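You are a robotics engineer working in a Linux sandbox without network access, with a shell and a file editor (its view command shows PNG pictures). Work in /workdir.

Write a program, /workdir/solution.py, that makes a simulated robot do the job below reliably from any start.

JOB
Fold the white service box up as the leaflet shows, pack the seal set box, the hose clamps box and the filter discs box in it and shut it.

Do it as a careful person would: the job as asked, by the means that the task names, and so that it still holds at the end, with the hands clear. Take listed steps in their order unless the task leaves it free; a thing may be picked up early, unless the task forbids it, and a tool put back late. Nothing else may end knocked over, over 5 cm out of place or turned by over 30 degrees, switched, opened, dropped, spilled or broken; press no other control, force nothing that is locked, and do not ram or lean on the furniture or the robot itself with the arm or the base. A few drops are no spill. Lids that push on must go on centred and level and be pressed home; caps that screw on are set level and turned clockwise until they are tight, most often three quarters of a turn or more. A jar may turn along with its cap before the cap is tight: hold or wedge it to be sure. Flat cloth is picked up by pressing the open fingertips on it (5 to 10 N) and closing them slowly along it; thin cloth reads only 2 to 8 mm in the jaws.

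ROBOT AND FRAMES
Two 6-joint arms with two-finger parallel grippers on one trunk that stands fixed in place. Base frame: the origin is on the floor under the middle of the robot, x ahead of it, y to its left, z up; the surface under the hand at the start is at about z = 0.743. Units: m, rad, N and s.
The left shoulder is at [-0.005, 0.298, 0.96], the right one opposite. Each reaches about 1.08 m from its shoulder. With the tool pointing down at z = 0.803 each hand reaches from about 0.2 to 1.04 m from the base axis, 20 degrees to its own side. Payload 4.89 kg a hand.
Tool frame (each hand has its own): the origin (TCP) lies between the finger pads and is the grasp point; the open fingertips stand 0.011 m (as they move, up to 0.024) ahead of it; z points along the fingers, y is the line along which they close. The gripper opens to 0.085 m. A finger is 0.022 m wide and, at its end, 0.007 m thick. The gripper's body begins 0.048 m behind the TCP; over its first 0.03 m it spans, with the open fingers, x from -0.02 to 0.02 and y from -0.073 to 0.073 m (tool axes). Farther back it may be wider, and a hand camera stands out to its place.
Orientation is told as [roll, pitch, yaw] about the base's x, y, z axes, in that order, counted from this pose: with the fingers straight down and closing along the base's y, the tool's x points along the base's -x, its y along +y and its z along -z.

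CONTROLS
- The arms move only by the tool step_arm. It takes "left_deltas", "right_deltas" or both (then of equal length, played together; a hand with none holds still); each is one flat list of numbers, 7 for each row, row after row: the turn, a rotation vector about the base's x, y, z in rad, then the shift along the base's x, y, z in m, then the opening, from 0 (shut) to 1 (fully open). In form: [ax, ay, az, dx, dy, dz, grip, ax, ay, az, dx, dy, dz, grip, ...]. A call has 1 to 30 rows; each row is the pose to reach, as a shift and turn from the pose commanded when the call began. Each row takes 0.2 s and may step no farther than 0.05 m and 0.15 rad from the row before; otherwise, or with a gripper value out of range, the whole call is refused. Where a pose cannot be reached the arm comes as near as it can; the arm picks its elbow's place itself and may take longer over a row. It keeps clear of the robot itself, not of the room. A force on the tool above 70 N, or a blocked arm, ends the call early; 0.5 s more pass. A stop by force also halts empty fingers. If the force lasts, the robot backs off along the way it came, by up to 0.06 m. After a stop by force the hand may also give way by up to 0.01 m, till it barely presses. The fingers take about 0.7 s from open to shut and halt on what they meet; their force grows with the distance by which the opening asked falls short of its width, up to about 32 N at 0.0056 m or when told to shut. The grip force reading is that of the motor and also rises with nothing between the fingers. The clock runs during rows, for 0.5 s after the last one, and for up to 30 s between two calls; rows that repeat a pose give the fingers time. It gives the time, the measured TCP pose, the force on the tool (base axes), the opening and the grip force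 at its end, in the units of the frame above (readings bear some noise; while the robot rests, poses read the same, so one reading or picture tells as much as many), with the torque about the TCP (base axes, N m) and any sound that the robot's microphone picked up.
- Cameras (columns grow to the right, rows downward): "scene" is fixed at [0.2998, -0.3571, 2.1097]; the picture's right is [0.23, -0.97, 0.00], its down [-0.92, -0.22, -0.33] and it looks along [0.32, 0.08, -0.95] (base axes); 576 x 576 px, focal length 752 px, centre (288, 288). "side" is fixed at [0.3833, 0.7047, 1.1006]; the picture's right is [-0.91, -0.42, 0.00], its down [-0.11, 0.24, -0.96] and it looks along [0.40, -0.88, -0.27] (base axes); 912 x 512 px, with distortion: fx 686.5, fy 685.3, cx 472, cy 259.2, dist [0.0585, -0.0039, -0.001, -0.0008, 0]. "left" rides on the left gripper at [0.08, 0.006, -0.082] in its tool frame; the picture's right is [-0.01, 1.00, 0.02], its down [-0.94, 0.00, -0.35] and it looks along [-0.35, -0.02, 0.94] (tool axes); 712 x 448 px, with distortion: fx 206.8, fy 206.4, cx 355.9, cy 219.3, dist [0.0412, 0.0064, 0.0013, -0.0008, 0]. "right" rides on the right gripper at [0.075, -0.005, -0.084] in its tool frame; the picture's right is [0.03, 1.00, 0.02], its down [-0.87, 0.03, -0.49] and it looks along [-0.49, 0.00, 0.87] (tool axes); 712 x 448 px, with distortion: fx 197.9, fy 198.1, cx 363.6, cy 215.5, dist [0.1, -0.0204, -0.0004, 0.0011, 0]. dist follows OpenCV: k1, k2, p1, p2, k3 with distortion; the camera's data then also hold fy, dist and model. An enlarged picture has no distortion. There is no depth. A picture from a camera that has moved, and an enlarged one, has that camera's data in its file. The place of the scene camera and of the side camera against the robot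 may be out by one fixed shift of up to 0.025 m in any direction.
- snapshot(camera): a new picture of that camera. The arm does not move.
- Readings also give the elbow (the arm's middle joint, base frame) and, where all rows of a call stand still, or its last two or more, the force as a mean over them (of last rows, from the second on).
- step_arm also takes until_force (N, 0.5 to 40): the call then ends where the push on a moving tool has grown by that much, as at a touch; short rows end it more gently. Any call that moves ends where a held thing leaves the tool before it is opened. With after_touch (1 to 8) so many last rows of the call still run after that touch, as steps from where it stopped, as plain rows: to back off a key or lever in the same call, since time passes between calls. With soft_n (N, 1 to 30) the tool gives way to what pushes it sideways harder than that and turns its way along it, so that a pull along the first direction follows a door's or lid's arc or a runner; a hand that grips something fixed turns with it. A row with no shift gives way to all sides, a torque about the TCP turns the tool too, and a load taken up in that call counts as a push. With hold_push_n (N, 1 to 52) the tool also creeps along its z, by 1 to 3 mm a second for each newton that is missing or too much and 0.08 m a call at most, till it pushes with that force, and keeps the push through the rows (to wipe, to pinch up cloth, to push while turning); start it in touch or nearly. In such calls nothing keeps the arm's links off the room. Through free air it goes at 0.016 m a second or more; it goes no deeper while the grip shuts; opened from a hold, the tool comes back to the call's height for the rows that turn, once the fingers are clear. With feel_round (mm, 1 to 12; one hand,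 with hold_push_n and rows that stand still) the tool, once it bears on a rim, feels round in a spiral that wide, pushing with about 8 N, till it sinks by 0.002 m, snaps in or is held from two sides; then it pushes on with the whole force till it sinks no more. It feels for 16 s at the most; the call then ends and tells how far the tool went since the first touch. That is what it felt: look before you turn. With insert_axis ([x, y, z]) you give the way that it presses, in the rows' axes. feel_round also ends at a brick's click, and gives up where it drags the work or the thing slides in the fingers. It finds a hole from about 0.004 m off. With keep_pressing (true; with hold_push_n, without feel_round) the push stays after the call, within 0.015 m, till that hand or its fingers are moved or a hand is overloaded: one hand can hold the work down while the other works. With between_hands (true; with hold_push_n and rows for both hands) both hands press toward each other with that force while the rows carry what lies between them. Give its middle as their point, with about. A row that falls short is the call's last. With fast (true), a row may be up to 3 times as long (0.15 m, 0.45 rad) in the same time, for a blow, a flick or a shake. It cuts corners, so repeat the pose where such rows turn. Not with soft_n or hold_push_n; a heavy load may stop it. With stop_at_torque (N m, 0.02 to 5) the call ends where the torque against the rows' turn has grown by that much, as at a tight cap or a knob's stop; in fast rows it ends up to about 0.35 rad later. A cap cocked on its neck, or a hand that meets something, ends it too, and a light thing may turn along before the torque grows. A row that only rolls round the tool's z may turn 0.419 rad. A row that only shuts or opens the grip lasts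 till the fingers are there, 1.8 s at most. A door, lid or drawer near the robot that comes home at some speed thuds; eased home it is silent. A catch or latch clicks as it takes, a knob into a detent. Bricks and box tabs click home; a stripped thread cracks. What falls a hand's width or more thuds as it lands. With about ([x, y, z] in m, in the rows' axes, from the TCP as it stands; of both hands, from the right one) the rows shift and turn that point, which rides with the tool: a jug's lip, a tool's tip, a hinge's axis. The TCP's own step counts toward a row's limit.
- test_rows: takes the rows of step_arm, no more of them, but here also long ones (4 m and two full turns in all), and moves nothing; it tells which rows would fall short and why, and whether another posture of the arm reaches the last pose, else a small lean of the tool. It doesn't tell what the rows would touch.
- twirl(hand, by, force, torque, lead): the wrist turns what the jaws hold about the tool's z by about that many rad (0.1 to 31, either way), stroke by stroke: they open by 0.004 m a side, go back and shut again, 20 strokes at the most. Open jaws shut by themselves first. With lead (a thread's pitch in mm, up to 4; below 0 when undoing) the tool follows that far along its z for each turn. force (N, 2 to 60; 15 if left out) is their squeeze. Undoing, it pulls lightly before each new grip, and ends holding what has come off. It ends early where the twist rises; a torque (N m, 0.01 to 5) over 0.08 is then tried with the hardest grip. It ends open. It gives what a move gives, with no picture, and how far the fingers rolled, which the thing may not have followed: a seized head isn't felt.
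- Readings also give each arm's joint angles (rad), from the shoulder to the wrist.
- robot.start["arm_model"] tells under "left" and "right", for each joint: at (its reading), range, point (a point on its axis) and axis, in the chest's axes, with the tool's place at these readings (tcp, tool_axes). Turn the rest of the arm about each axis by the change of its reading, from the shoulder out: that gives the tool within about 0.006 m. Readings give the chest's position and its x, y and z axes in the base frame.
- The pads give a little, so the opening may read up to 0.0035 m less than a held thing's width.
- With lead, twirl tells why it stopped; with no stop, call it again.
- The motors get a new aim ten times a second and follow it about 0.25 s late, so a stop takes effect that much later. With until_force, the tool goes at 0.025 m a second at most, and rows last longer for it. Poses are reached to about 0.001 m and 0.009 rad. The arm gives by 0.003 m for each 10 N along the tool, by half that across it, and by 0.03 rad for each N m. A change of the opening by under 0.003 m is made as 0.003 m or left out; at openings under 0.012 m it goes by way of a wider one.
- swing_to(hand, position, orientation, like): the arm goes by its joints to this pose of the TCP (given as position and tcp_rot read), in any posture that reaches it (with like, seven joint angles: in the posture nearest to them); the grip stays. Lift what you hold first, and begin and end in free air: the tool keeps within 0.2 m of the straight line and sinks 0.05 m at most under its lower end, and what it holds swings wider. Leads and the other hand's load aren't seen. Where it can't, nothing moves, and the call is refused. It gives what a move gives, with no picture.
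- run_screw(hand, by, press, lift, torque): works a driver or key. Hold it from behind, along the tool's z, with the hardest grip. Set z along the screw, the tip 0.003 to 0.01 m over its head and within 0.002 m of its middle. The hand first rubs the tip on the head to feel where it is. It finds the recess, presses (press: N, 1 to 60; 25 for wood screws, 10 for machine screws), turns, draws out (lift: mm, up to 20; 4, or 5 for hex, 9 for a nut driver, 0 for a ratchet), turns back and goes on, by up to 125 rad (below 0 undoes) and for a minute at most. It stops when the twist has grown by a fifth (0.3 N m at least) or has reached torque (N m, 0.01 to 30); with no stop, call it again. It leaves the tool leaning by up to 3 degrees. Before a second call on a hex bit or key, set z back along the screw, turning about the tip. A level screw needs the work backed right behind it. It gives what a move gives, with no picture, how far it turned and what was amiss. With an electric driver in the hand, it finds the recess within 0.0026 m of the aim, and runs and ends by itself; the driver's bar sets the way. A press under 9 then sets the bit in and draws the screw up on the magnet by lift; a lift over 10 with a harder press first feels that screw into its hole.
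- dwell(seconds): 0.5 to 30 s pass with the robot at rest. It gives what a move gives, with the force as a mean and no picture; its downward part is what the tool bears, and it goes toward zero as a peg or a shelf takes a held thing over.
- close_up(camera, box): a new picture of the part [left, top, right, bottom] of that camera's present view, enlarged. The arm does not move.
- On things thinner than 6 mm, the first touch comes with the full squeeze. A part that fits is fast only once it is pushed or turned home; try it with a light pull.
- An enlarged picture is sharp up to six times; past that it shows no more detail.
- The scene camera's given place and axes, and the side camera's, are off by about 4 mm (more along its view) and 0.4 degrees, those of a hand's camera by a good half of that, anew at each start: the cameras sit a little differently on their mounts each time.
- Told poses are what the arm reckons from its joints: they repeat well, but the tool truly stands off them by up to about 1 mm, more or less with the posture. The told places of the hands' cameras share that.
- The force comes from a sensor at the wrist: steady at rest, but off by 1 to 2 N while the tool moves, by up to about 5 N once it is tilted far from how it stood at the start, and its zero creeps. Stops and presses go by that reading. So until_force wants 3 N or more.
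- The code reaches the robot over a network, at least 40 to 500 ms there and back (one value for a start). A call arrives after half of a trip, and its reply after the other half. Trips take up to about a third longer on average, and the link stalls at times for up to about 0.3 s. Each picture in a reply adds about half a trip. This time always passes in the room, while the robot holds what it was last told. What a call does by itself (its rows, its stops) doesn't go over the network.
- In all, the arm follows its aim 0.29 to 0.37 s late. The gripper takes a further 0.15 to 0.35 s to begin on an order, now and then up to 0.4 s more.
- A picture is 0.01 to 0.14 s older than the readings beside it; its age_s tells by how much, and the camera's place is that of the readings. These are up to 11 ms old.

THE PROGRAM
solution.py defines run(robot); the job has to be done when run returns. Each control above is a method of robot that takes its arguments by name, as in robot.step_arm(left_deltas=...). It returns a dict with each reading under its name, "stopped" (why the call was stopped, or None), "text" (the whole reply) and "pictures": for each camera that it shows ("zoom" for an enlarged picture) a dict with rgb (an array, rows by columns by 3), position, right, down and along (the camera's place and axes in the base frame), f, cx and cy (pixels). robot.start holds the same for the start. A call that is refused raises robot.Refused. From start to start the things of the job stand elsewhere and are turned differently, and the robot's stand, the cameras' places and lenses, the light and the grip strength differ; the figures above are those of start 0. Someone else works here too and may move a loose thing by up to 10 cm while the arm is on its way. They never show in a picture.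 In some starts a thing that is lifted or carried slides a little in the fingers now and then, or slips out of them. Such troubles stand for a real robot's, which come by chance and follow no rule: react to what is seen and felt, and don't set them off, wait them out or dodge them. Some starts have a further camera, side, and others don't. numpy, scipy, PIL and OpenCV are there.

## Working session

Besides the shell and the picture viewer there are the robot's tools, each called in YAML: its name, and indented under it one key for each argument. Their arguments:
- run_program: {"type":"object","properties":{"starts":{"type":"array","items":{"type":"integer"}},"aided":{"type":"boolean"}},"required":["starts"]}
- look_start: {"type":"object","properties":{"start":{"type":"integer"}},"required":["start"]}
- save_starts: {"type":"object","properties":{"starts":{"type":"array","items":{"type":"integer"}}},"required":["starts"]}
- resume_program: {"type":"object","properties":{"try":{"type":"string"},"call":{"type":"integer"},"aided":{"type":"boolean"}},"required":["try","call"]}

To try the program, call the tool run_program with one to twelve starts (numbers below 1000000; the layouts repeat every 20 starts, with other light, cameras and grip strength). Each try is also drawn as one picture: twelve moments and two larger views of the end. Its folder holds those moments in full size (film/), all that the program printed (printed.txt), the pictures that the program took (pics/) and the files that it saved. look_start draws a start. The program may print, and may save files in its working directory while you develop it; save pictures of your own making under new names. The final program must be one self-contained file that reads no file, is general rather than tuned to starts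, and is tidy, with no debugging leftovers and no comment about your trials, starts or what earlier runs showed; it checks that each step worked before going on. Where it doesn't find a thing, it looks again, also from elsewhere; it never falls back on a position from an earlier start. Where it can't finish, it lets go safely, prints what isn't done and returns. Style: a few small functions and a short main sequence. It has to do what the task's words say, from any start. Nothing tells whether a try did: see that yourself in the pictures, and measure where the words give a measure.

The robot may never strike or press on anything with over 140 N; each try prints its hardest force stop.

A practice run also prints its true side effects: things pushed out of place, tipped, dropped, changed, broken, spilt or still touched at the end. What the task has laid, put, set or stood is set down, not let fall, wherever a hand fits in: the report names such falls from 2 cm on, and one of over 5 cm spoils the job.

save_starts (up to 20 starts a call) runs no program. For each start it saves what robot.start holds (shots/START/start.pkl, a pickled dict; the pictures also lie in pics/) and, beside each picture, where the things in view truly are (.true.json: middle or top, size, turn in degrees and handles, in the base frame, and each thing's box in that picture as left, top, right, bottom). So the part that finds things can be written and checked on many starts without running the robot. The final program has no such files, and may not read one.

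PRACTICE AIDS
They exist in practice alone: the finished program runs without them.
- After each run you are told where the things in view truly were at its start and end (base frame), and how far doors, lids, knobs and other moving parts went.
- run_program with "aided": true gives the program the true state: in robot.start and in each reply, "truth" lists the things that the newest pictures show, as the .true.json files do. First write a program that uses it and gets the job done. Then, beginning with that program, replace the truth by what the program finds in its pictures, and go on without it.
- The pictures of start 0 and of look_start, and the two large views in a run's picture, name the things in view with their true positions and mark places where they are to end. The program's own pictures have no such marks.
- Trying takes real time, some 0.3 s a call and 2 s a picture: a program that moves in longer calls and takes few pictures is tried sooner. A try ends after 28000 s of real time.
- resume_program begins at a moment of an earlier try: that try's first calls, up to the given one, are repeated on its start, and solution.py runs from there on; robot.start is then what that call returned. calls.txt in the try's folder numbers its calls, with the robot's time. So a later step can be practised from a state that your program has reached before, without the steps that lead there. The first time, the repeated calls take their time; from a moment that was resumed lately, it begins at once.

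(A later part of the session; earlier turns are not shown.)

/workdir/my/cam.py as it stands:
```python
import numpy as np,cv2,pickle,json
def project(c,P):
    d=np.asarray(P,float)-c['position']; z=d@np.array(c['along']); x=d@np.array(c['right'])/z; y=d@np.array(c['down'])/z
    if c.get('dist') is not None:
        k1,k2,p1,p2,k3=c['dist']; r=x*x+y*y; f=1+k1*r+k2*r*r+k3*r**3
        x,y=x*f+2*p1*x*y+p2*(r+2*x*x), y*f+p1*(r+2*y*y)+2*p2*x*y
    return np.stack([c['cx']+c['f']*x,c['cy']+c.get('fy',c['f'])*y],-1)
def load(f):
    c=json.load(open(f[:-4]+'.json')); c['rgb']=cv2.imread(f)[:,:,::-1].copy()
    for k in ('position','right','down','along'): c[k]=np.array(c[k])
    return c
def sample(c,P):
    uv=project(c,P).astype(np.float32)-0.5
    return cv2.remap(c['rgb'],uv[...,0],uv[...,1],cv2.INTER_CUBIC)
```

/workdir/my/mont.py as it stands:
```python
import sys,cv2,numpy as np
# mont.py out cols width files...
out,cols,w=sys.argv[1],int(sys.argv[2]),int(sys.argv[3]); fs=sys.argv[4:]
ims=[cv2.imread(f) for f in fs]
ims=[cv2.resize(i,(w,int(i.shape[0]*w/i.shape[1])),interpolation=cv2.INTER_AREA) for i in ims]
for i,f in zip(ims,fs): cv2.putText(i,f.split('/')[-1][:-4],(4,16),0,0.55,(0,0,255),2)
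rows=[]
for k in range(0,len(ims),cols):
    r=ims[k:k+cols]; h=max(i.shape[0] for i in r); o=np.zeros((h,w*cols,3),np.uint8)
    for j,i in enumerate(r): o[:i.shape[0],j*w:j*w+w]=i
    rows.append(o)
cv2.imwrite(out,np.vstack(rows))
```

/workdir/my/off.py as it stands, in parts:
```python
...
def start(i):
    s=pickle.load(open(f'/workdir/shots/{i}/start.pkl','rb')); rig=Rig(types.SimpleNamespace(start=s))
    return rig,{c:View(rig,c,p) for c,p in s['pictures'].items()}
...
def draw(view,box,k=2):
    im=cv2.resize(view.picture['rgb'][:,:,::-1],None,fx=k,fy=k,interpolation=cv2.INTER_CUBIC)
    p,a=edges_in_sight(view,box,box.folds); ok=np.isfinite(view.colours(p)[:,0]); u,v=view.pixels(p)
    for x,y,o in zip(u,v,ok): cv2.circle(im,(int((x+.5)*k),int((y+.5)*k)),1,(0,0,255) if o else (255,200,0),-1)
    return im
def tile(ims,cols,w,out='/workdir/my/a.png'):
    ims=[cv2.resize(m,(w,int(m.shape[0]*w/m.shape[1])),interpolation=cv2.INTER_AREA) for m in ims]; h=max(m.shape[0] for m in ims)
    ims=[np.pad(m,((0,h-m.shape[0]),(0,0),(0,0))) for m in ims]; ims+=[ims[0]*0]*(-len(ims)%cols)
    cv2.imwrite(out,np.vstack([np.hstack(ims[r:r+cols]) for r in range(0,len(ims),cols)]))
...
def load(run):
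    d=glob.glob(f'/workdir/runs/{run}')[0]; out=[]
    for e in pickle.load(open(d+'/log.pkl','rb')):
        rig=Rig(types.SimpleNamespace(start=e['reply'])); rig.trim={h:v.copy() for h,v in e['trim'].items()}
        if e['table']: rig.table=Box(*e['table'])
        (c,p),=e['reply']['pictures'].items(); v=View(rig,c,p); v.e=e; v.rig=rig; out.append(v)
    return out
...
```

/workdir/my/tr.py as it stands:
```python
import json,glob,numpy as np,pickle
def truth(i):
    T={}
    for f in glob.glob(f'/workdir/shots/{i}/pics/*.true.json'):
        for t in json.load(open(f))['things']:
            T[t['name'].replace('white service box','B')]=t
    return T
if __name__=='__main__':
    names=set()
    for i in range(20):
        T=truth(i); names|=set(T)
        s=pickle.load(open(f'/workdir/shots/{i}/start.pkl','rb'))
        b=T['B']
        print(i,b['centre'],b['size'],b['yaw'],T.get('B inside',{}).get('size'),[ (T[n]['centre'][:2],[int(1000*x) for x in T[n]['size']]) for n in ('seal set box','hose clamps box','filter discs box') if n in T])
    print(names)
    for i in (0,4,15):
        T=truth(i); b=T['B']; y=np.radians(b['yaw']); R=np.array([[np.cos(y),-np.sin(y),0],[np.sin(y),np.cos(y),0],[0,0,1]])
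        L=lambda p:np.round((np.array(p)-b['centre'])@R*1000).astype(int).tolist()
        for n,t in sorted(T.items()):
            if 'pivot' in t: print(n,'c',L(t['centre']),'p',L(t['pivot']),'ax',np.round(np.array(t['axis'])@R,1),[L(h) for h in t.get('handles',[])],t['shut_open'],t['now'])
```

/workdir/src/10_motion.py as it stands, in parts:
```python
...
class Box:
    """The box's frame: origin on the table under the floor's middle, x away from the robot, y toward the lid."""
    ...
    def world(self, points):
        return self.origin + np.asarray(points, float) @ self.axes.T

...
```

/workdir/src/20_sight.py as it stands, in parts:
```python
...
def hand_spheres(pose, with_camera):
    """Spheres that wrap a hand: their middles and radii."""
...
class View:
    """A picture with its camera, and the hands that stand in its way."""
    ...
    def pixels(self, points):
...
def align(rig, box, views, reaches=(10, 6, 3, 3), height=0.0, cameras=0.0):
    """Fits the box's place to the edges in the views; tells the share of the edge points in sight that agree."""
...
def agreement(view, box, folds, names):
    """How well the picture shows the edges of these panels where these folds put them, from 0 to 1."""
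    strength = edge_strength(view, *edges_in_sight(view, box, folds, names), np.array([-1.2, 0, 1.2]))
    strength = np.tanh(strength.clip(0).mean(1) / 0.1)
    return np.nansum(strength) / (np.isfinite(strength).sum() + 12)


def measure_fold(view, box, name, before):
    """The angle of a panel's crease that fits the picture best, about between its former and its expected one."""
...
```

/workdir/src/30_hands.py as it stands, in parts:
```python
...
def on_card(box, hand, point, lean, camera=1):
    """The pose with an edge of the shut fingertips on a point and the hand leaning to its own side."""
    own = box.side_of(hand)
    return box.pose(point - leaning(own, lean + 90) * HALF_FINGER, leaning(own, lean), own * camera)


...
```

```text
truly, at the end (base frame, m): white service box middle [0.602, 0.091, 0.734], turned 6.0 degrees; seal set box middle [0.553, 0.086, 0.745], turned -83.0 degrees; white service box inside top [0.602, 0.093, 0.735], turned 6.0 degrees; hose clamps box middle [0.624, 0.128, 0.745], turned 5.0 degrees; filter discs box middle [0.629, 0.069, 0.744], turned 96.0 degrees; white service box lid middle [0.602, 0.098, 0.796], turned to 93.8 degrees (shut 90.0, open 0.0); white service box back wall middle [0.594, 0.168, 0.767], turned to 88.3 degrees (shut 90.0, open 0.0); white service box right back ear middle [0.656, 0.17, 0.766], turned to 91.2 degrees (shut 90.0, open 0.0); white service box left back ear middle [0.533, 0.157, 0.766], turned to 91.2 degrees (shut 90.0, open 0.0); white service box right lid wing middle [0.686, 0.105, 0.772], turned to 95.3 degrees (shut 90.0, open 0.0); white service box left lid wing middle [0.518, 0.086, 0.772], turned to 95.3 degrees (shut 90.0, open 0.0); white service box wall top middle [0.61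, 0.018, 0.799], turned to 91.7 degrees (shut 90.0, open 0.0); white service box right side middle [0.693, 0.101, 0.767], turned to 90.2 degrees (shut 90.0, open 0.0); white service box left side middle [0.512, 0.081, 0.767], turned to 90.2 degrees (shut 90.0, open 0.0); white service box lid flap middle [0.609, 0.026, 0.766], turned to 86.1 degrees (shut 90.0, open 0.0); white service box inner wall middle [0.61, 0.022, 0.767], turned to 87.6 degrees (shut 90.0, open 0.0)
truly, parts that move: white service box back wall turns from 90 (shut) to 0 (open) degrees: -0 at the start, -0 to 90.5 on the way, 88.3 at the end; white service box lid turns from 90 (shut) to 0 (open) degrees: -0 at the start, -0 to 93.8 on the way, 93.8 at the end; white service box right back ear turns from 90 (shut) to 0 (open) degrees: 0 at the start, -34.1 to 161 on the way, 91.2 at the end; white service box left back ear turns from 90 (shut) to 0 (open) degrees: 0 at the start, -44 to 158.9 on the way, 91.2 at the end; white service box right lid wing turns from 90 (shut) to 0 (open) degrees: 0 at the start, 0 to 161.8 on the way, 95.3 at the end; white service box left lid wing turns from 90 (shut) to 0 (open) degrees: 0 at the start, 0 to 161.7 on the way, 95.3 at the end; white service box right side turns from 90 (shut) to 0 (open) degrees: -0 at the start, -0 to 148.6 on the way, 90.2 at the end; white service box left side turns from 90 (shut) to 0 (open) degrees: -0 at the start, -0 to 151 on the way, 90.2 at the end
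The box is folded, packed and shut.

start 138: the program ran to its end; ended at 1237 s after 516 calls; force stops 0; side effects: none; picture: runs/103_start138/film.png
truly, at the start (base frame, m): white service box middle [0.666, -0.093, 0.742], turned 21.0 degrees; seal set box middle [0.548, -0.517, 0.75], turned -119.0 degrees; white service box inside top [0.666, -0.091, 0.744], turned 21.0 degrees; hose clamps box middle [0.516, -0.298, 0.75], turned -124.0 degrees; filter discs box middle [0.642, -0.378, 0.75], turned 89.0 degrees; white service box left back ear middle [0.514, -0.04, 0.742], turned to 0.0 degrees (shut 90.0, open 0.0); white service box back wall middle [0.628, 0.01, 0.742], turned to -0.0 degrees (shut 90.0, open 0.0); white service box left lid wing middle [0.485, 0.071, 0.742], turned to 0.0 degrees (shut 90.0, open 0.0); white service box left side middle [0.55, -0.137, 0.742], turned to 0.0 degrees (shut 90.0, open 0.0); white service box lid middle [0.591, 0.107, 0.742], turned to -0.0 degrees (shut 90.0, open 0.0); white service box left front ear middle [0.587, -0.233, 0.742], turned to -0.0 degrees (shut 90.0, open 0.0); white service box right back ear middle [0.746, 0.047, 0.742], turned to 0.0 degrees (shut 90.0, open 0.0); white service box right lid wing middle [0.694, 0.15, 0.742], turned to 0.0 degrees (shut 90.0, open 0.0); white service box lid flap middle [0.556, 0.2, 0.742], turned to -0.0 degrees (shut 90.0, open 0.0); white service box right side middle [0.782, -0.049, 0.742], turned to -0.0 degrees (shut 90.0, open 0.0); white service box front wall middle [0.705, -0.195, 0.742], turned to -0.0 degrees (shut 90.0, open 0.0)
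truly, at the end (base frame, m): white service box middle [0.639, 0.021, 0.742], turned -11.0 degrees; seal set box middle [0.592, 0.031, 0.753], turned 78.0 degrees; white service box inside top [0.639, 0.022, 0.744], turned -11.0 degrees; hose clamps box middle [0.671, 0.048, 0.753], turned -12.0 degrees; filter discs box middle [0.658, -0.01, 0.753], turned 168.0 degrees; white service box lid middle [0.64, 0.027, 0.805], turned to 93.9 degrees (shut 90.0, open 0.0); white service box back wall middle [0.654, 0.097, 0.775], turned to 88.3 degrees (shut 90.0, open 0.0); white service box right back ear middle [0.714, 0.081, 0.775], turned to 89.8 degrees (shut 90.0, open 0.0); white service box left back ear middle [0.592, 0.104, 0.775], turned to 91.2 degrees (shut 90.0, open 0.0); white service box right lid wing middle [0.723, 0.008, 0.78], turned to 95.3 degrees (shut 90.0, open 0.0); white service box left lid wing middle [0.556, 0.041, 0.78], turned to 95.5 degrees (shut 90.0, open 0.0); white service box wall top middle [0.624, -0.051, 0.807], turned to 91.1 degrees (shut 90.0, open 0.0); white service box right side middle [0.729, 0.003, 0.775], turned to 89.6 degrees (shut 90.0, open 0.0); white service box left side middle [0.549, 0.038, 0.775], turned to 89.7 degrees (shut 90.0, open 0.0); white service box lid flap middle [0.626, -0.043, 0.774], turned to 86.0 degrees (shut 90.0, open 0.0); white service box inner wall middle [0.625, -0.048, 0.775], turned to 88.3 degrees (shut 90.0, open 0.0)
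truly, parts that move: white service box left back ear turns from 90 (shut) to 0 (open) degrees: 0 at the start, -41 to 160.9 on the way, 91.2 at the end; white service box back wall turns from 90 (shut) to 0 (open) degrees: -0 at the start, -0 to 90.5 on the way, 88.3 at the end; white service box left lid wing turns from 90 (shut) to 0 (open) degrees: 0 at the start, 0 to 162.8 on the way, 95.5 at the end; white service box left side turns from 90 (shut) to 0 (open) degrees: 0 at the start, 0 to 150.3 on the way, 89.7 at the end; white service box lid turns from 90 (shut) to 0 (open) degrees: -0 at the start, -0.5 to 93.9 on the way, 93.9 at the end; white service box left front ear turns from 90 (shut) to 0 (open) degrees: -0 at the start, -41 to 158.9 on the way, 89.6 at the end; white service box right back ear turns from 90 (shut) to 0 (open) degrees: 0 at the start, -35.4 to 161.6 on the way, 89.8 at the end; white service box right lid wing turns from 90 (shut) to 0 (open) degrees: 0 at the start, 0 to 162.5 on the way, 95.3 at the end
The box is folded, packed and shut.

start 139: the program ran to its end; ended at 1193 s after 482 calls; force stops 0; side effects: none; picture: runs/103_start139/film.png
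truly, at the start (base frame, m): white service box middle [0.748, 0.003, 0.751], turned -11.0 degrees; seal set box middle [0.729, -0.309, 0.759], turned 50.0 degrees; white service box inside top [0.748, 0.005, 0.753], turned -11.0 degrees; hose clamps box middle [0.617, -0.395, 0.759], turned -98.0 degrees; filter discs box middle [0.885, -0.276, 0.758], turned 67.0 degrees; white service box left side middle [0.626, 0.027, 0.751], turned to -0.0 degrees (shut 90.0, open 0.0); white service box left back ear middle [0.646, 0.128, 0.751], turned to 0.0 degrees (shut 90.0, open 0.0); white service box left front ear middle [0.606, -0.074, 0.751], turned to -0.0 degrees (shut 90.0, open 0.0); white service box left lid wing middle [0.68, 0.237, 0.751], turned to 0.0 degrees (shut 90.0, open 0.0); white service box back wall middle [0.769, 0.11, 0.751], turned to -0.0 degrees (shut 90.0, open 0.0); white service box inner wall middle [0.713, -0.174, 0.751], turned to -0.0 degrees (shut 90.0, open 0.0); white service box front wall middle [0.727, -0.104, 0.751], turned to -0.0 degrees (shut 90.0, open 0.0); white service box wall top middle [0.72, -0.139, 0.751], turned to -0.0 degrees (shut 90.0, open 0.0); white service box lid middle [0.789, 0.213, 0.751], turned to -0.0 degrees (shut 90.0, open 0.0); white service box right side middle [0.87, -0.021, 0.751], turned to -0.0 degrees (shut 90.0, open 0.0)
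truly, at the end (base frame, m): white service box middle [0.693, 0.019, 0.751], turned -5.0 degrees; seal set box middle [0.643, 0.027, 0.762], turned -95.0 degrees; white service box inside top [0.693, 0.02, 0.753], turned -5.0 degrees; hose clamps box middle [0.724, 0.05, 0.762], turned -5.0 degrees; filter discs box middle [0.714, -0.007, 0.761], turned -96.0 degrees; white service box lid middle [0.694, 0.025, 0.814], turned to 93.6 degrees (shut 90.0, open 0.0); white service box back wall middle [0.701, 0.096, 0.784], turned to 88.2 degrees (shut 90.0, open 0.0); white service box right back ear middle [0.762, 0.085, 0.784], turned to 90.4 degrees (shut 90.0, open 0.0); white service box left back ear middle [0.638, 0.097, 0.784], turned to 90.5 degrees (shut 90.0, open 0.0); white service box left lid wing middle [0.609, 0.031, 0.789], turned to 94.1 degrees (shut 90.0, open 0.0); white service box right lid wing middle [0.778, 0.015, 0.789], turned to 94.1 degrees (shut 90.0, open 0.0); white service box wall top middle [0.686, -0.055, 0.816], turned to 91.1 degrees (shut 90.0, open 0.0); white service box left side middle [0.602, 0.027, 0.784], turned to 89.9 degrees (shut 90.0, open 0.0); white service box right side middle [0.784, 0.01, 0.784], turned to 89.6 degrees (shut 90.0, open 0.0); white service box lid flap middle [0.687, -0.046, 0.784], turned to 86.3 degrees (shut 90.0, open 0.0); white service box inner wall middle [0.686, -0.051, 0.784], turned to 88.3 degrees (shut 90.0, open 0.0)
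truly, parts that move: white service box left side turns from 90 (shut) to 0 (open) degrees: -0 at the start, -0 to 151 on the way, 89.9 at the end; white service box left back ear turns from 90 (shut) to 0 (open) degrees: 0 at the start, -44.1 to 159.4 on the way, 90.5 at the end; white service box left front ear turns from 90 (shut) to 0 (open) degrees: -0 at the start, -44.1 to 159.5 on the way, 89.6 at the end; white service box left lid wing turns from 90 (shut) to 0 (open) degrees: 0 at the start, 0 to 160.4 on the way, 94.1 at the end; white service box back wall turns from 90 (shut) to 0 (open) degrees: -0 at the start, -0 to 90.4 on the way, 88.2 at the end; white service box inner wall turns from 90 (shut) to 0 (open) degrees: -0 at the start, -0 to 109.6 on the way, 88.3 at the end; white service box front wall turns from 90 (shut) to 0 (open) degrees: -0 at the start, -0 to 90.5 on the way, 89.6 at the end; white service box wall top turns from 90 (shut) to 0 (open) degrees: -0 at the start, -0 to 96.8 on the way, 91.1 at the end
The box is folded, packed and shut.

start 141: the program ran to its end; ended at 1138 s after 442 calls; force stops 0; side effects: none; picture: runs/103_start141/film.png
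truly, at the start (base frame, m): white service box middle [0.452, -0.092, 0.741], turned -25.0 degrees; seal set box middle [0.629, -0.43, 0.748], turned -105.0 degrees; white service box inside top [0.453, -0.091, 0.742], turned -25.0 degrees; hose clamps box middle [0.481, -0.509, 0.748], turned -125.0 degrees; filter discs box middle [0.547, -0.635, 0.749], turned 88.0 degrees; white service box back wall middle [0.498, 0.007, 0.741], turned to -0.0 degrees (shut 90.0, open 0.0); white service box right side middle [0.564, -0.145, 0.741], turned to -0.0 degrees (shut 90.0, open 0.0); white service box left side middle [0.34, -0.039, 0.741], turned to -0.0 degrees (shut 90.0, open 0.0); white service box right back ear middle [0.608, -0.052, 0.741], turned to 0.0 degrees (shut 90.0, open 0.0); white service box left back ear middle [0.384, 0.053, 0.741], turned to 0.0 degrees (shut 90.0, open 0.0); white service box front wall middle [0.405, -0.191, 0.741], turned to -0.0 degrees (shut 90.0, open 0.0); white service box lid middle [0.543, 0.101, 0.741], turned to -0.0 degrees (shut 90.0, open 0.0); white service box wall top middle [0.39, -0.224, 0.741], turned to -0.0 degrees (shut 90.0, open 0.0); white service box right front ear middle [0.52, -0.238, 0.741], turned to -0.0 degrees (shut 90.0, open 0.0); white service box left front ear middle [0.296, -0.132, 0.741], turned to -0.0 degrees (shut 90.0, open 0.0); white service box right lid wing middle [0.645, 0.056, 0.741], turned to 0.0 degrees (shut 90.0, open 0.0)
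truly, at the end (base frame, m): white service box middle [0.46, -0.075, 0.741], turned -6.0 degrees; seal set box middle [0.408, -0.07, 0.751], turned 85.0 degrees; white service box inside top [0.46, -0.073, 0.742], turned -6.0 degrees; hose clamps box middle [0.489, -0.044, 0.751], turned -6.0 degrees; filter discs box middle [0.48, -0.104, 0.752], turned -95.0 degrees; white service box lid middle [0.461, -0.067, 0.802], turned to 94.5 degrees (shut 90.0, open 0.0); white service box back wall middle [0.467, 0.003, 0.773], turned to 88.2 degrees (shut 90.0, open 0.0); white service box left back ear middle [0.405, 0.005, 0.773], turned to 89.5 degrees (shut 90.0, open 0.0); white service box right back ear middle [0.529, -0.007, 0.773], turned to 89.5 degrees (shut 90.0, open 0.0); white service box wall top middle [0.453, -0.148, 0.806], turned to 90.8 degrees (shut 90.0, open 0.0); white service box left lid wing middle [0.373, -0.061, 0.778], turned to 88.5 degrees (shut 90.0, open 0.0); white service box right lid wing middle [0.548, -0.078, 0.778], turned to 88.5 degrees (shut 90.0, open 0.0); white service box left side middle [0.369, -0.066, 0.773], turned to 90.1 degrees (shut 90.0, open 0.0); white service box right side middle [0.551, -0.083, 0.773], turned to 89.9 degrees (shut 90.0, open 0.0); white service box lid flap middle [0.454, -0.139, 0.771], turned to 85.4 degrees (shut 90.0, open 0.0); white service box inner wall middle [0.453, -0.144, 0.773], turned to 88.5 degrees (shut 90.0, open 0.0)
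truly, parts that move: white service box back wall turns from 90 (shut) to 0 (open) degrees: -0 at the start, -0 to 90.5 on the way, 88.2 at the end; white service box right side turns from 90 (shut) to 0 (open) degrees: -0 at the start, -0 to 149.5 on the way, 89.9 at the end; white service box left side turns from 90 (shut) to 0 (open) degrees: -0 at the start, -0 to 152.2 on the way, 90.1 at the end; white service box right back ear turns from 90 (shut) to 0 (open) degrees: 0 at the start, -37.6 to 160.6 on the way, 89.5 at the end; white service box left back ear turns from 90 (shut) to 0 (open) degrees: 0 at the start, -48.4 to 160.1 on the way, 89.5 at the end; white service box front wall turns from 90 (shut) to 0 (open) degrees: -0 at the start, -0 to 90.4 on the way, 89.6 at the end; white service box lid turns from 90 (shut) to 0 (open) degrees: -0 at the start, -0 to 94.5 on the way, 94.5 at the end; white service box wall top turns from 90 (shut) to 0 (open) degrees: -0 at the start, -0 to 98 on the way, 90.8 at the end
The box is folded, packed and shut.
```

```bash
cd /workdir; cat src/40_fold.py
```

```text
class Crease:
    """A level crease, and the card that lies outward of it."""

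    def __init__(self, hinge, outward, length):
        self.hinge, self.outward, self.length = np.array(hinge, float), outward, length

    def point(self, degrees, radius, below=1.5):
        """A point on the card's underside when it is folded by so much."""
        return self.hinge + leaning(self.outward, 90 - degrees) * radius + leaning(self.outward, 180 - degrees) * below


FRONT = Crease([0, -76.5, 1.5], -Y, 133.5)
WALL_TOP = Crease([0, -76.5, 66.7], -Y, 68.3)
INNER = Crease([0, -69.7, 66.7], -Y, 61.5)
BACK = Crease([0, 76.5, 1.5], Y, 264.5)
FLOOR = Crease([0, 76.5, 1.5], -Y, 153)
LID = Crease([0, 76.5, 66.5], Y, 142.5)
FLAP = Crease([0, 284, 1.5], Y, 57)


class Edge:
    """Parted fingers that walk a flat panel's edge off the table.

    The first finger raises it a little by friction; the second, whose tip then lies below it, takes it over.
    """

    def __init__(self, rig, box, hand, crease, camera):
        self.rig, self.box, self.hand, self.crease, self.camera = rig, box, hand, crease, camera
        travel(rig, box, hand, self.stride(-6, -8))
        self.free = rig.force(hand)
        self.depth = self.feel_table()
        self.bite = self.feel_edge()
        print('   push', round(1.5 - self.depth, 1), round(self.bite, 1), self.felt())  #dbg
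        gait = (1, 1), (1, 1), (0, 1), (-1, 1), (-1, 1), (-1, 0), (0, 0)
        rig.move(hand, *[self.stride(self.bite, self.depth - 3.3, *step) for step in gait], step=0.8)
        rep(rig, 'walked', self.box)  #dbg

    def felt(self):
        return (self.rig.force(self.hand) - self.free) @ self.box.axes

    def feel_table(self):
        """Sets the fingertips down lightly, and tells how far under the card's middle they are told for that."""
        for depth in (3.5, 5.5):
            self.rig.move(self.hand, self.stride(-6, depth), step=3)
            if self.felt()[2] > 3:
                break
        return depth - max(0, self.felt()[2] - 3) / 3

    def feel_edge(self):
        """Presses a finger against the edge, and tells how far into the card it is told for that."""
        bite = 1.5
        self.rig.move(self.hand, self.stride(-6, self.depth), self.stride(bite, self.depth), step=1.5)
        for _ in range(4):
            missing = 8 - self.felt() @ (self.crease.outward - 0.3 * Z)
            if missing < 1.5:
                break
            bite += min(2.5, missing / 3)
            self.rig.move(self.hand, self.stride(bite, self.depth))
        return bite

    def finger(self, point, lean=0, twist=np.eye(3)):
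        """The pose with the shut fingertips' inward edge at the point and the hand leaning to its own side."""
        tilt = turn(np.cross(Z, self.box.side_of(self.hand)), lean) @ twist
        return self.box.pose(point + tilt @ self.crease.outward * HALF_FINGER, tilt @ Z, tilt @ self.camera)

    def stride(self, bite, depth, ahead=1, raised=0):
        """The pose with the first (1) or the second (-1) of the parted fingers ahead, and the first raised or not."""
        point = self.crease.point(0, self.crease.length - bite + abs(ahead), depth)
        return self.finger(point, 0, turn(Z, 4 * ahead) @ turn(self.crease.outward, 11 * raised)).opened(PARTED)

    def arc(self, degrees, lean=0):
        bite = np.interp(degrees, [0, 30, 80], [self.bite, self.bite + 2.5, 13])
        depth = np.interp(degrees, [30, 80], [self.depth, 1.5])
        return self.finger(self.crease.point(degrees, self.crease.length - bite, depth), lean)

    def loosen(self, degrees, lean=0):
        """Bends the panel so far that its edge stays off the table, and shuts the fingers clear of it."""
        rig, hand, crease = self.rig, self.hand, self.crease
        beyond = lambda angle, lean: self.finger(crease.point(angle, crease.length + 7), lean)
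        angles = *np.linspace(np.degrees(3.3 / crease.length), degrees, 18), *np.linspace(degrees, degrees / 3, 8)
        rig.move(hand, *[pose.opened(PARTED) for pose in (*map(self.arc, angles), beyond(degrees / 4, 0))], step=5)
        rep(rig, 'first', self.box)  #dbg
        rig.move(hand, rig.told[hand].jaws(0))
        rig.move(hand, beyond(2, lean), self.arc(0.5, lean), step=2)


def fold_over(rig, box, hand, crease, angle, lean, camera):
    """Lifts a flat panel and bends it past its place, to which it springs back."""
    edge = Edge(rig, box, hand, crease, camera)
    edge.loosen(26, lean)
    rig.move(hand, *[edge.arc(a, lean) for a in np.linspace(4, angle, 30)])
    rep(rig, 'end', box)  #dbg
    rig.wait(5)
    rig.move(hand, *[edge.arc(a, lean) for a in np.linspace(angle, 55, 10)])


def fold_side(rig, box, side):
    hold_floor(rig, box, box.lid_hand, -side * 22, 35, 35)
    fold_over(rig, box, box.front_hand, Crease([side * 91.5, -15, 1.5], X * side, 64.5), 155, 20, -X)
    inspect(rig, box, box.front_hand, 0, {('side', side): 88, ('ear', side, 1): -22, ('ear', side, -1): -22})
    return box.folds['side', side] > 78


def fold_ear(rig, box, side, end):
    """Sweeps an ear round into the tray, low down, so that it springs back to stand square."""
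    hand, angle = box.lid_hand if end > 0 else box.front_hand, 166 if box.folds['ear', side, end] > 60 else 161
    hold_floor(rig, box, other(hand), *((0, -10, 25) if end > 0 else (0, 35, 35)))
    hinge = np.array([side * 91.5, end * 73.5, 13])
    behind = lambda degrees: X * side * cos(degrees) + Y * end * sin(degrees)

    def at(degrees, camera, off=1.5):
        facing = behind(np.clip(degrees, 30, 140))
        tip = hinge + behind(degrees + 90) * 46 + behind(degrees) * off + leaning(facing, 105) * HALF_FINGER
        return box.pose(tip, leaning(facing, 15), facing * camera)

    sweep = np.linspace(-35, angle, 28)
    camera = 1 if all(abs(roll(hand, at(a, 1))) < MOST_ROLL for a in sweep) else -1
    travel(rig, box, hand, at(-35, camera, 8), 100)
    rig.move(hand, *[at(a, camera) for a in sweep])
    rep(rig, 'end %d' % camera, box)  #dbg
    rig.wait(4)
    rig.move(hand, *[at(a, camera) for a in np.linspace(angle, 65, 10)])
    if end > 0:
        square_up(rig, box, hand, side)
    inspect(rig, box, hand, end * 30, {('side', side): 85 + 4 * end, ('ear', side, end): 93})
    return box.folds['ear', side, end] > 87


def square_up(rig, box, hand, side):
    """Nudges a side wall upright."""
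    own = box.side_of(hand)
    at = lambda x: box.pose(X * side * (x + HALF_FINGER) + own * 20 + Z * 45, leaning(own, 20))
    travel(rig, box, hand, at(118), 100)
    rig.move(hand, at(91.5), at(91.5), at(91.5), at(105), step=8)


def raise_front(rig, box):
    """Stands the front wall up by the inner wall's edge, or by its own top if that is bent, and creases it there."""
    hand = box.front_hand
    hold_floor(rig, box, box.lid_hand, 0, 30, 25)
    edge = Edge(rig, box, hand, FRONT, -Y)
    edge.loosen(32)
    radii, leans = (133.5 - edge.bite, 131.5 - edge.bite, 128 - edge.bite, 88), (0, 30, 15)
    if sum(box.folds.get(name, 0) for name in ('front', 'top', 'inner')) > 35:
        radii, leans = (59, 58, 52, 52), (30, 30, 15)
    at = lambda a: edge.finger(FRONT.point(a, np.interp(a, [0, 15, 45, 75], radii)), np.interp(a, [5, 65, 90], leans))
    rig.move(hand, *map(at, np.linspace(2, 91, 40)))
    rep(rig, 'up', box)  #dbg
    rig.move(hand, *[edge.finger(WALL_TOP.point(a, 23), np.interp(a, [90, 160, 190], [15, 0, -10]))
                     for a in np.linspace(95, 188, 14)])
    rep(rig, 'top', box)  #dbg
    rig.wait(4)
    rig.move(hand, edge.finger([0, -75, 100]), edge.finger([0, -160, 100], 10), step=8)
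    inspect(rig, box, hand, -40, {'front': 51, 'top': 45, 'inner': 4})
    return box.folds['front'] > 40 and box.folds['top'] + box.folds['inner'] > 35


def straddle(box, outer, inner):
    """The pose with one fingertip at each of these points, across the front wall."""
    across = inner - outer
    return box.pose((outer + inner) / 2, np.cross(X, across), -X, np.linalg.norm(across))


def seat_tabs(rig, box):
    """Eases the pinch while the inner finger keeps the tabs over their slots, lets them sink and presses them home."""
    hand = box.front_hand
    eased = rig.measured(hand).jaws(13)
    at = lambda outward, down: eased.shifted(box.axes @ [0, -outward, -down])
    rig.move(hand, *[at(3.5, 1)] * 4)
    rep(rig, 'eased', box)  #dbg
    rig.move(hand, at(3, 5), at(0, 9), step=1)
    rig.move(hand, rig.told[hand].jaws(50))
    rep(rig, 'open', box)  #dbg
    bear_on(rig, box, hand, box.pose([0, -72, 68], Z, -Y), 35, 100)
    rep(rig, 'pressed', box)  #dbg


def roll_over(rig, box):
    """Rolls the inner wall over the ears between the fingers; it is locked when both of its tabs have clicked."""
    hand, level, outer = box.front_hand, INNER.point(180, 56), np.array([0, -78.5, 14])
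    hold_floor(rig, box, box.lid_hand, 0, 30, 25)
    way = []
    for back in np.linspace(80, 0, 24):
        tip = FRONT.hinge + turn(X, back) @ (INNER.point(180, 56 + back / 6) - FRONT.hinge)
        way.append(straddle(box, tip - turn(X, -back / 5) @ (level - outer), tip))
    travel(rig, box, hand, way[0], 160)
    rig.move(hand, *way, step=8)
    rep(rig, 'level', box)  #dbg
    rig.move(hand, *[straddle(box, outer, INNER.point(a, 56)) for a in np.linspace(183, 250, 23)])
    rep(rig, '250', box)  #dbg
    pinch = lambda gap, lift: straddle(box, outer + Z * lift, outer + Z * lift + Y * gap)
    rig.move(hand, pinch(28, 0), pinch(15, 6.5), pinch(10, 5), step=0.8)
    rep(rig, '10', box)  #dbg
    rig.move(hand, rig.told[hand].jaws(0))
    for _ in range(5):
        if rig.measured(hand).gap > 11:
            rig.wait(4)
    rep(rig, 'shut %s' % rig.measured(hand).gap, box)  #dbg
    seat_tabs(rig, box)
    inspect(rig, box, hand, -40, {'front': 90, 'top': 90, 'inner': 90})
    if box.folds['front'] < 80 or rig.clicks < 2:
        return False
    locked = 'front', 'top', 'inner', ('side', 1), ('side', -1), ('ear', 1, -1), ('ear', -1, -1)
    box.folds.update(dict.fromkeys(locked, 90))
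    return True


def raise_back(rig, box):
    """Stands the back wall up by the flap's far edge, and lets it spring back."""
    hand = box.lid_hand
    hold(rig, box, box.front_hand, box.pose([0, 0, 3], leaning(-Y, 10)), 150)
    edge = Edge(rig, box, hand, BACK, Y)

    def at(degrees):
        radius = BACK.length - np.interp(degrees, [4, 14, 30], [edge.bite, edge.bite + 3.5, edge.bite + 13])
        lean = np.interp(degrees, [5, 22, 60, 100], [0, 35, 35, 20])
        return edge.finger(BACK.point(degrees, radius, edge.depth), lean).opened(PARTED)

    rig.move(hand, *map(at, range(1, 31)))
    rep(rig, 'b30', box)  #dbg
    rig.move(hand, *map(at, np.linspace(33, 100, 24)))
    rep(rig, 'up', box)  #dbg
    rig.move(hand, *map(at, np.linspace(100, 25, 24)), edge.finger(BACK.point(22, 285), 20).opened(PARTED))
    inspect(rig, box, hand, 120, {'back': 27})
    return box.folds['back'] > 14


def on_lid(box, degrees):
    return on_card(box, box.front_hand, BACK.point(degrees, 105, -1.5), 30, -1)


def lay_lid_down(rig, box):
    """Pins the lid to the table, which tips the tray up."""
    stand_by(rig, box, box.lid_hand)
    travel(rig, box, box.front_hand, on_lid(box, 65), 200)
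    rig.move(box.front_hand, *[on_lid(box, a) for a in np.linspace(65, 6, 20)])
    bear_on(rig, box, box.front_hand, on_lid(box, 0), 32, 0)
    box.folds['floor'] = max(box.folds['back'], box.folds.get('floor', 0))
    inspect(rig, box, box.lid_hand, 230, {'back': 0})
    return box.folds['back'] < 8


def fold_wing(rig, box, side):
    hold(rig, box, box.front_hand, on_lid(box, 0), 230)
    fold_over(rig, box, box.lid_hand, Crease([side * 87.5, 232, 1.5], X * side, 55.5), 161, 25, -X)
    inspect(rig, box, box.lid_hand, 230, {('wing', side): 95})
    return box.folds['wing', side] > 86


def fold_flap(rig, box):
    """Creases the flap short of square, so that it will spring against the front wall and keep the lid shut."""
    hold(rig, box, box.front_hand, on_lid(box, 0), 230)
    fold_over(rig, box, box.lid_hand, FLAP, 108, 0, Y)
    inspect(rig, box, box.lid_hand, 230, {'flap': 62})
    return box.folds['flap'] > 48


def set_tray_down(rig, box):
    on_floor = lambda degrees: box.pose(FLOOR.point(degrees, 45, -3), leaning(Y, 10), Y)
    stand_by(rig, box, box.lid_hand)
    if rig.force(box.front_hand)[2] > 10:
        rig.move(box.front_hand, *[on_lid(box, a) for a in np.linspace(0, 50, 12)])
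    travel(rig, box, box.front_hand, on_floor(60), 110)
    rig.move(box.front_hand, *map(on_floor, np.linspace(60, 0, 20)))
    stand_by(rig, box, box.front_hand)
    inspect(rig, box, box.lid_hand, 100, {'floor': 0, 'back': 26, 'lid': 5, ('wing', 1): 94, ('wing', -1): 94})
    return box.folds['floor'] < 8
```

```bash
cd /workdir && ls runs/103_start135/pics/*.png | tail -22 | xargs -n1 basename | tr '\n' ' '; python3 my/mont.py my/a.png 2 712 $(ls runs/103_start135/pics/*.png | tail -4)
```

```text
024_right.png 031_left.png 032_right.png 039_left.png 050_left.png 070_left.png 078_left.png 097_left.png 106_left.png 114_left.png 116_left.png 123_left.png 130_right.png 140_right.png 142_right.png 152_right.png 154_right.png 163_right.png 165_right.png 174_right.png 177_right.png 186_right.png 
```

View /workdir/my/a.png

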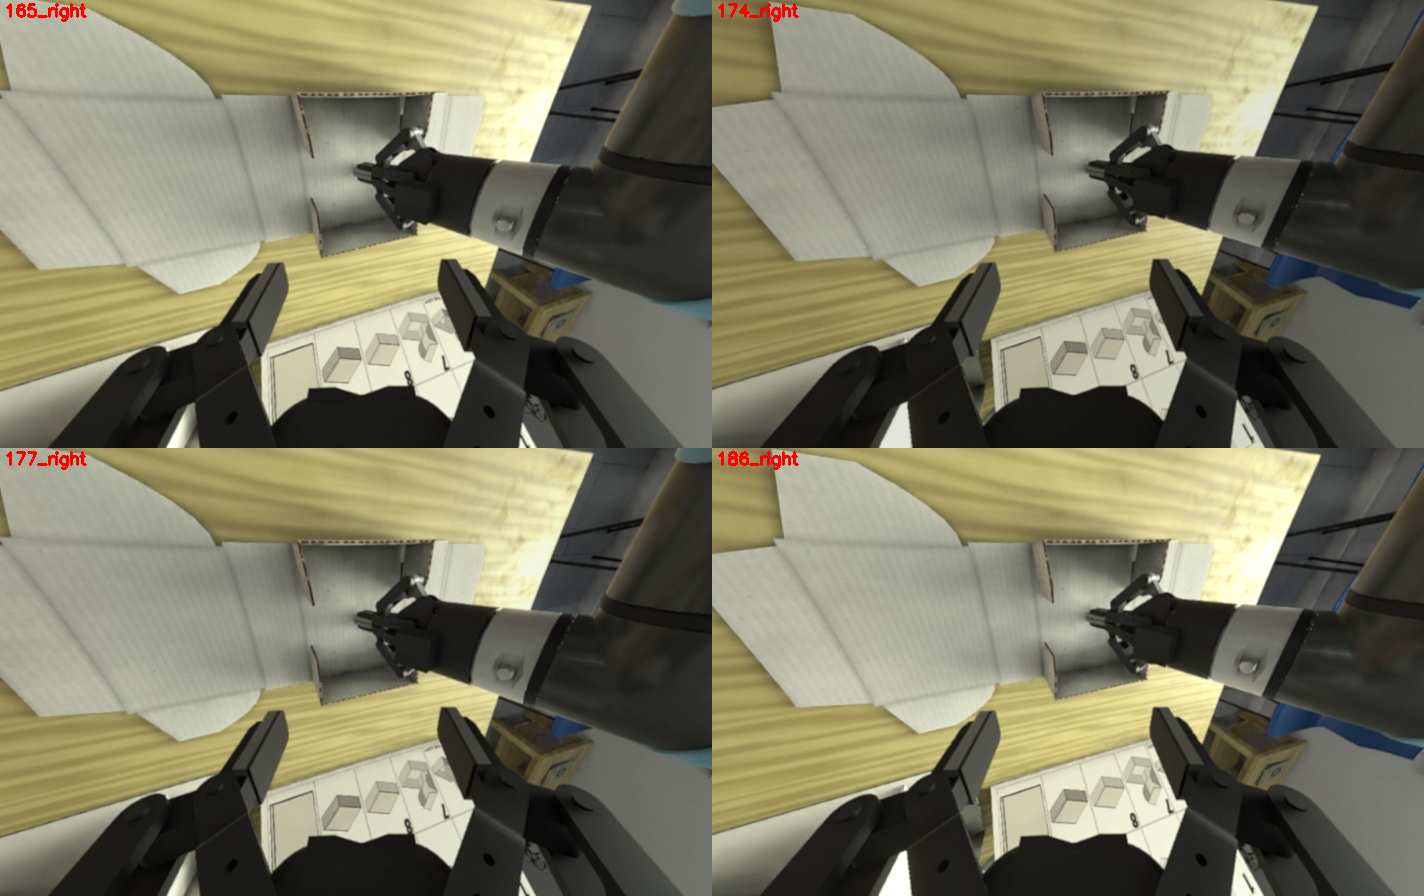

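```bash
cd /workdir && cat >> my/off.py <<'E'
def pic(f,rig):
    p=json.load(open('/workdir/runs/'+f+'.json')); p['rgb']=cv2.imread('/workdir/runs/'+f+'.png')[:,:,::-1]; v=View(rig,f.split('_')[-1],p); v.radii=v.radii*0; return v
E
cat > my/t9.py <<'E'
from off import *
rig,_=start(0); ims=[]
for n in (140,152,163,186):
    v=pic('103_start135/pics/%d_right'%n,rig)
    b=Box([541,213,731.5],-178,{('side',1):88,('side',-1):89,**{('ear',s,e):93 for s in(1,-1) for e in(1,-1)}})
    m,r=hand_spheres(on_card(b,'left',[0,-10,3],25),True); v.middles,v.radii=m,r
    print(align(rig,b,[v],(10,6,4)),b.origin,b.heading)
    name=('ear',-1,1)
    print(measure_fold(v,b,('side',-1),85),measure_fold(v,b,name,-22),[(a,round(agreement(v,b,{**b.folds,name:a},[name]),2)) for a in range(64,112,4)])
    u,w=v.pixels(b.world([-60,73,40])); ims.append(draw(v,b,6)[int(w-50)*6:int(w+50)*6,int(u-40)*6:int(u+40)*6])
tile(ims,4,400)
E
cd my && python3 t9.py | sed 's/np.float[0-9]*//g'
```

```text
0.5049833887043189 [539.3 211.2 731.5] -177.55882243952718
87.0 -27.16972745914041 [(64, (0.06)), (68, (0.05)), (72, (0.06)), (76, (0.05)), (80, (0.03)), (84, (0.06)), (88, (0.1)), (92, (0.11)), (96, (0.09)), (100, (0.08)), (104, (0.06)), (108, (0.06))]
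0.5805369127516778 [544.1 211.1 731.5] -178.51748192934932
93.0 92.13707347284368 [(64, (0.2)), (68, (0.2)), (72, (0.22)), (76, (0.22)), (80, (0.24)), (84, (0.29)), (88, (0.34)), (92, (0.44)), (96, (0.34)), (100, (0.32)), (104, (0.31)), (108, (0.12))]
0.6644295302013423 [544.4 212.2 731.5] -178.48742136557252
93.0 92.51272342454273 [(64, (0.21)), (68, (0.22)), (72, (0.24)), (76, (0.24)), (80, (0.26)), (84, (0.31)), (88, (0.35)), (92, (0.41)), (96, (0.36)), (100, (0.31)), (104, (0.3)), (108, (0.13))]
0.6677852348993288 [544.8 212.4 731.5] -178.525461926548
93.0 92.47307927529828 [(64, (0.2)), (68, (0.21)), (72, (0.22)), (76, (0.22)), (80, (0.24)), (84, (0.29)), (88, (0.33)), (92, (0.38)), (96, (0.35)), (100, (0.28)), (104, (0.29)), (108, (0.13))]
```

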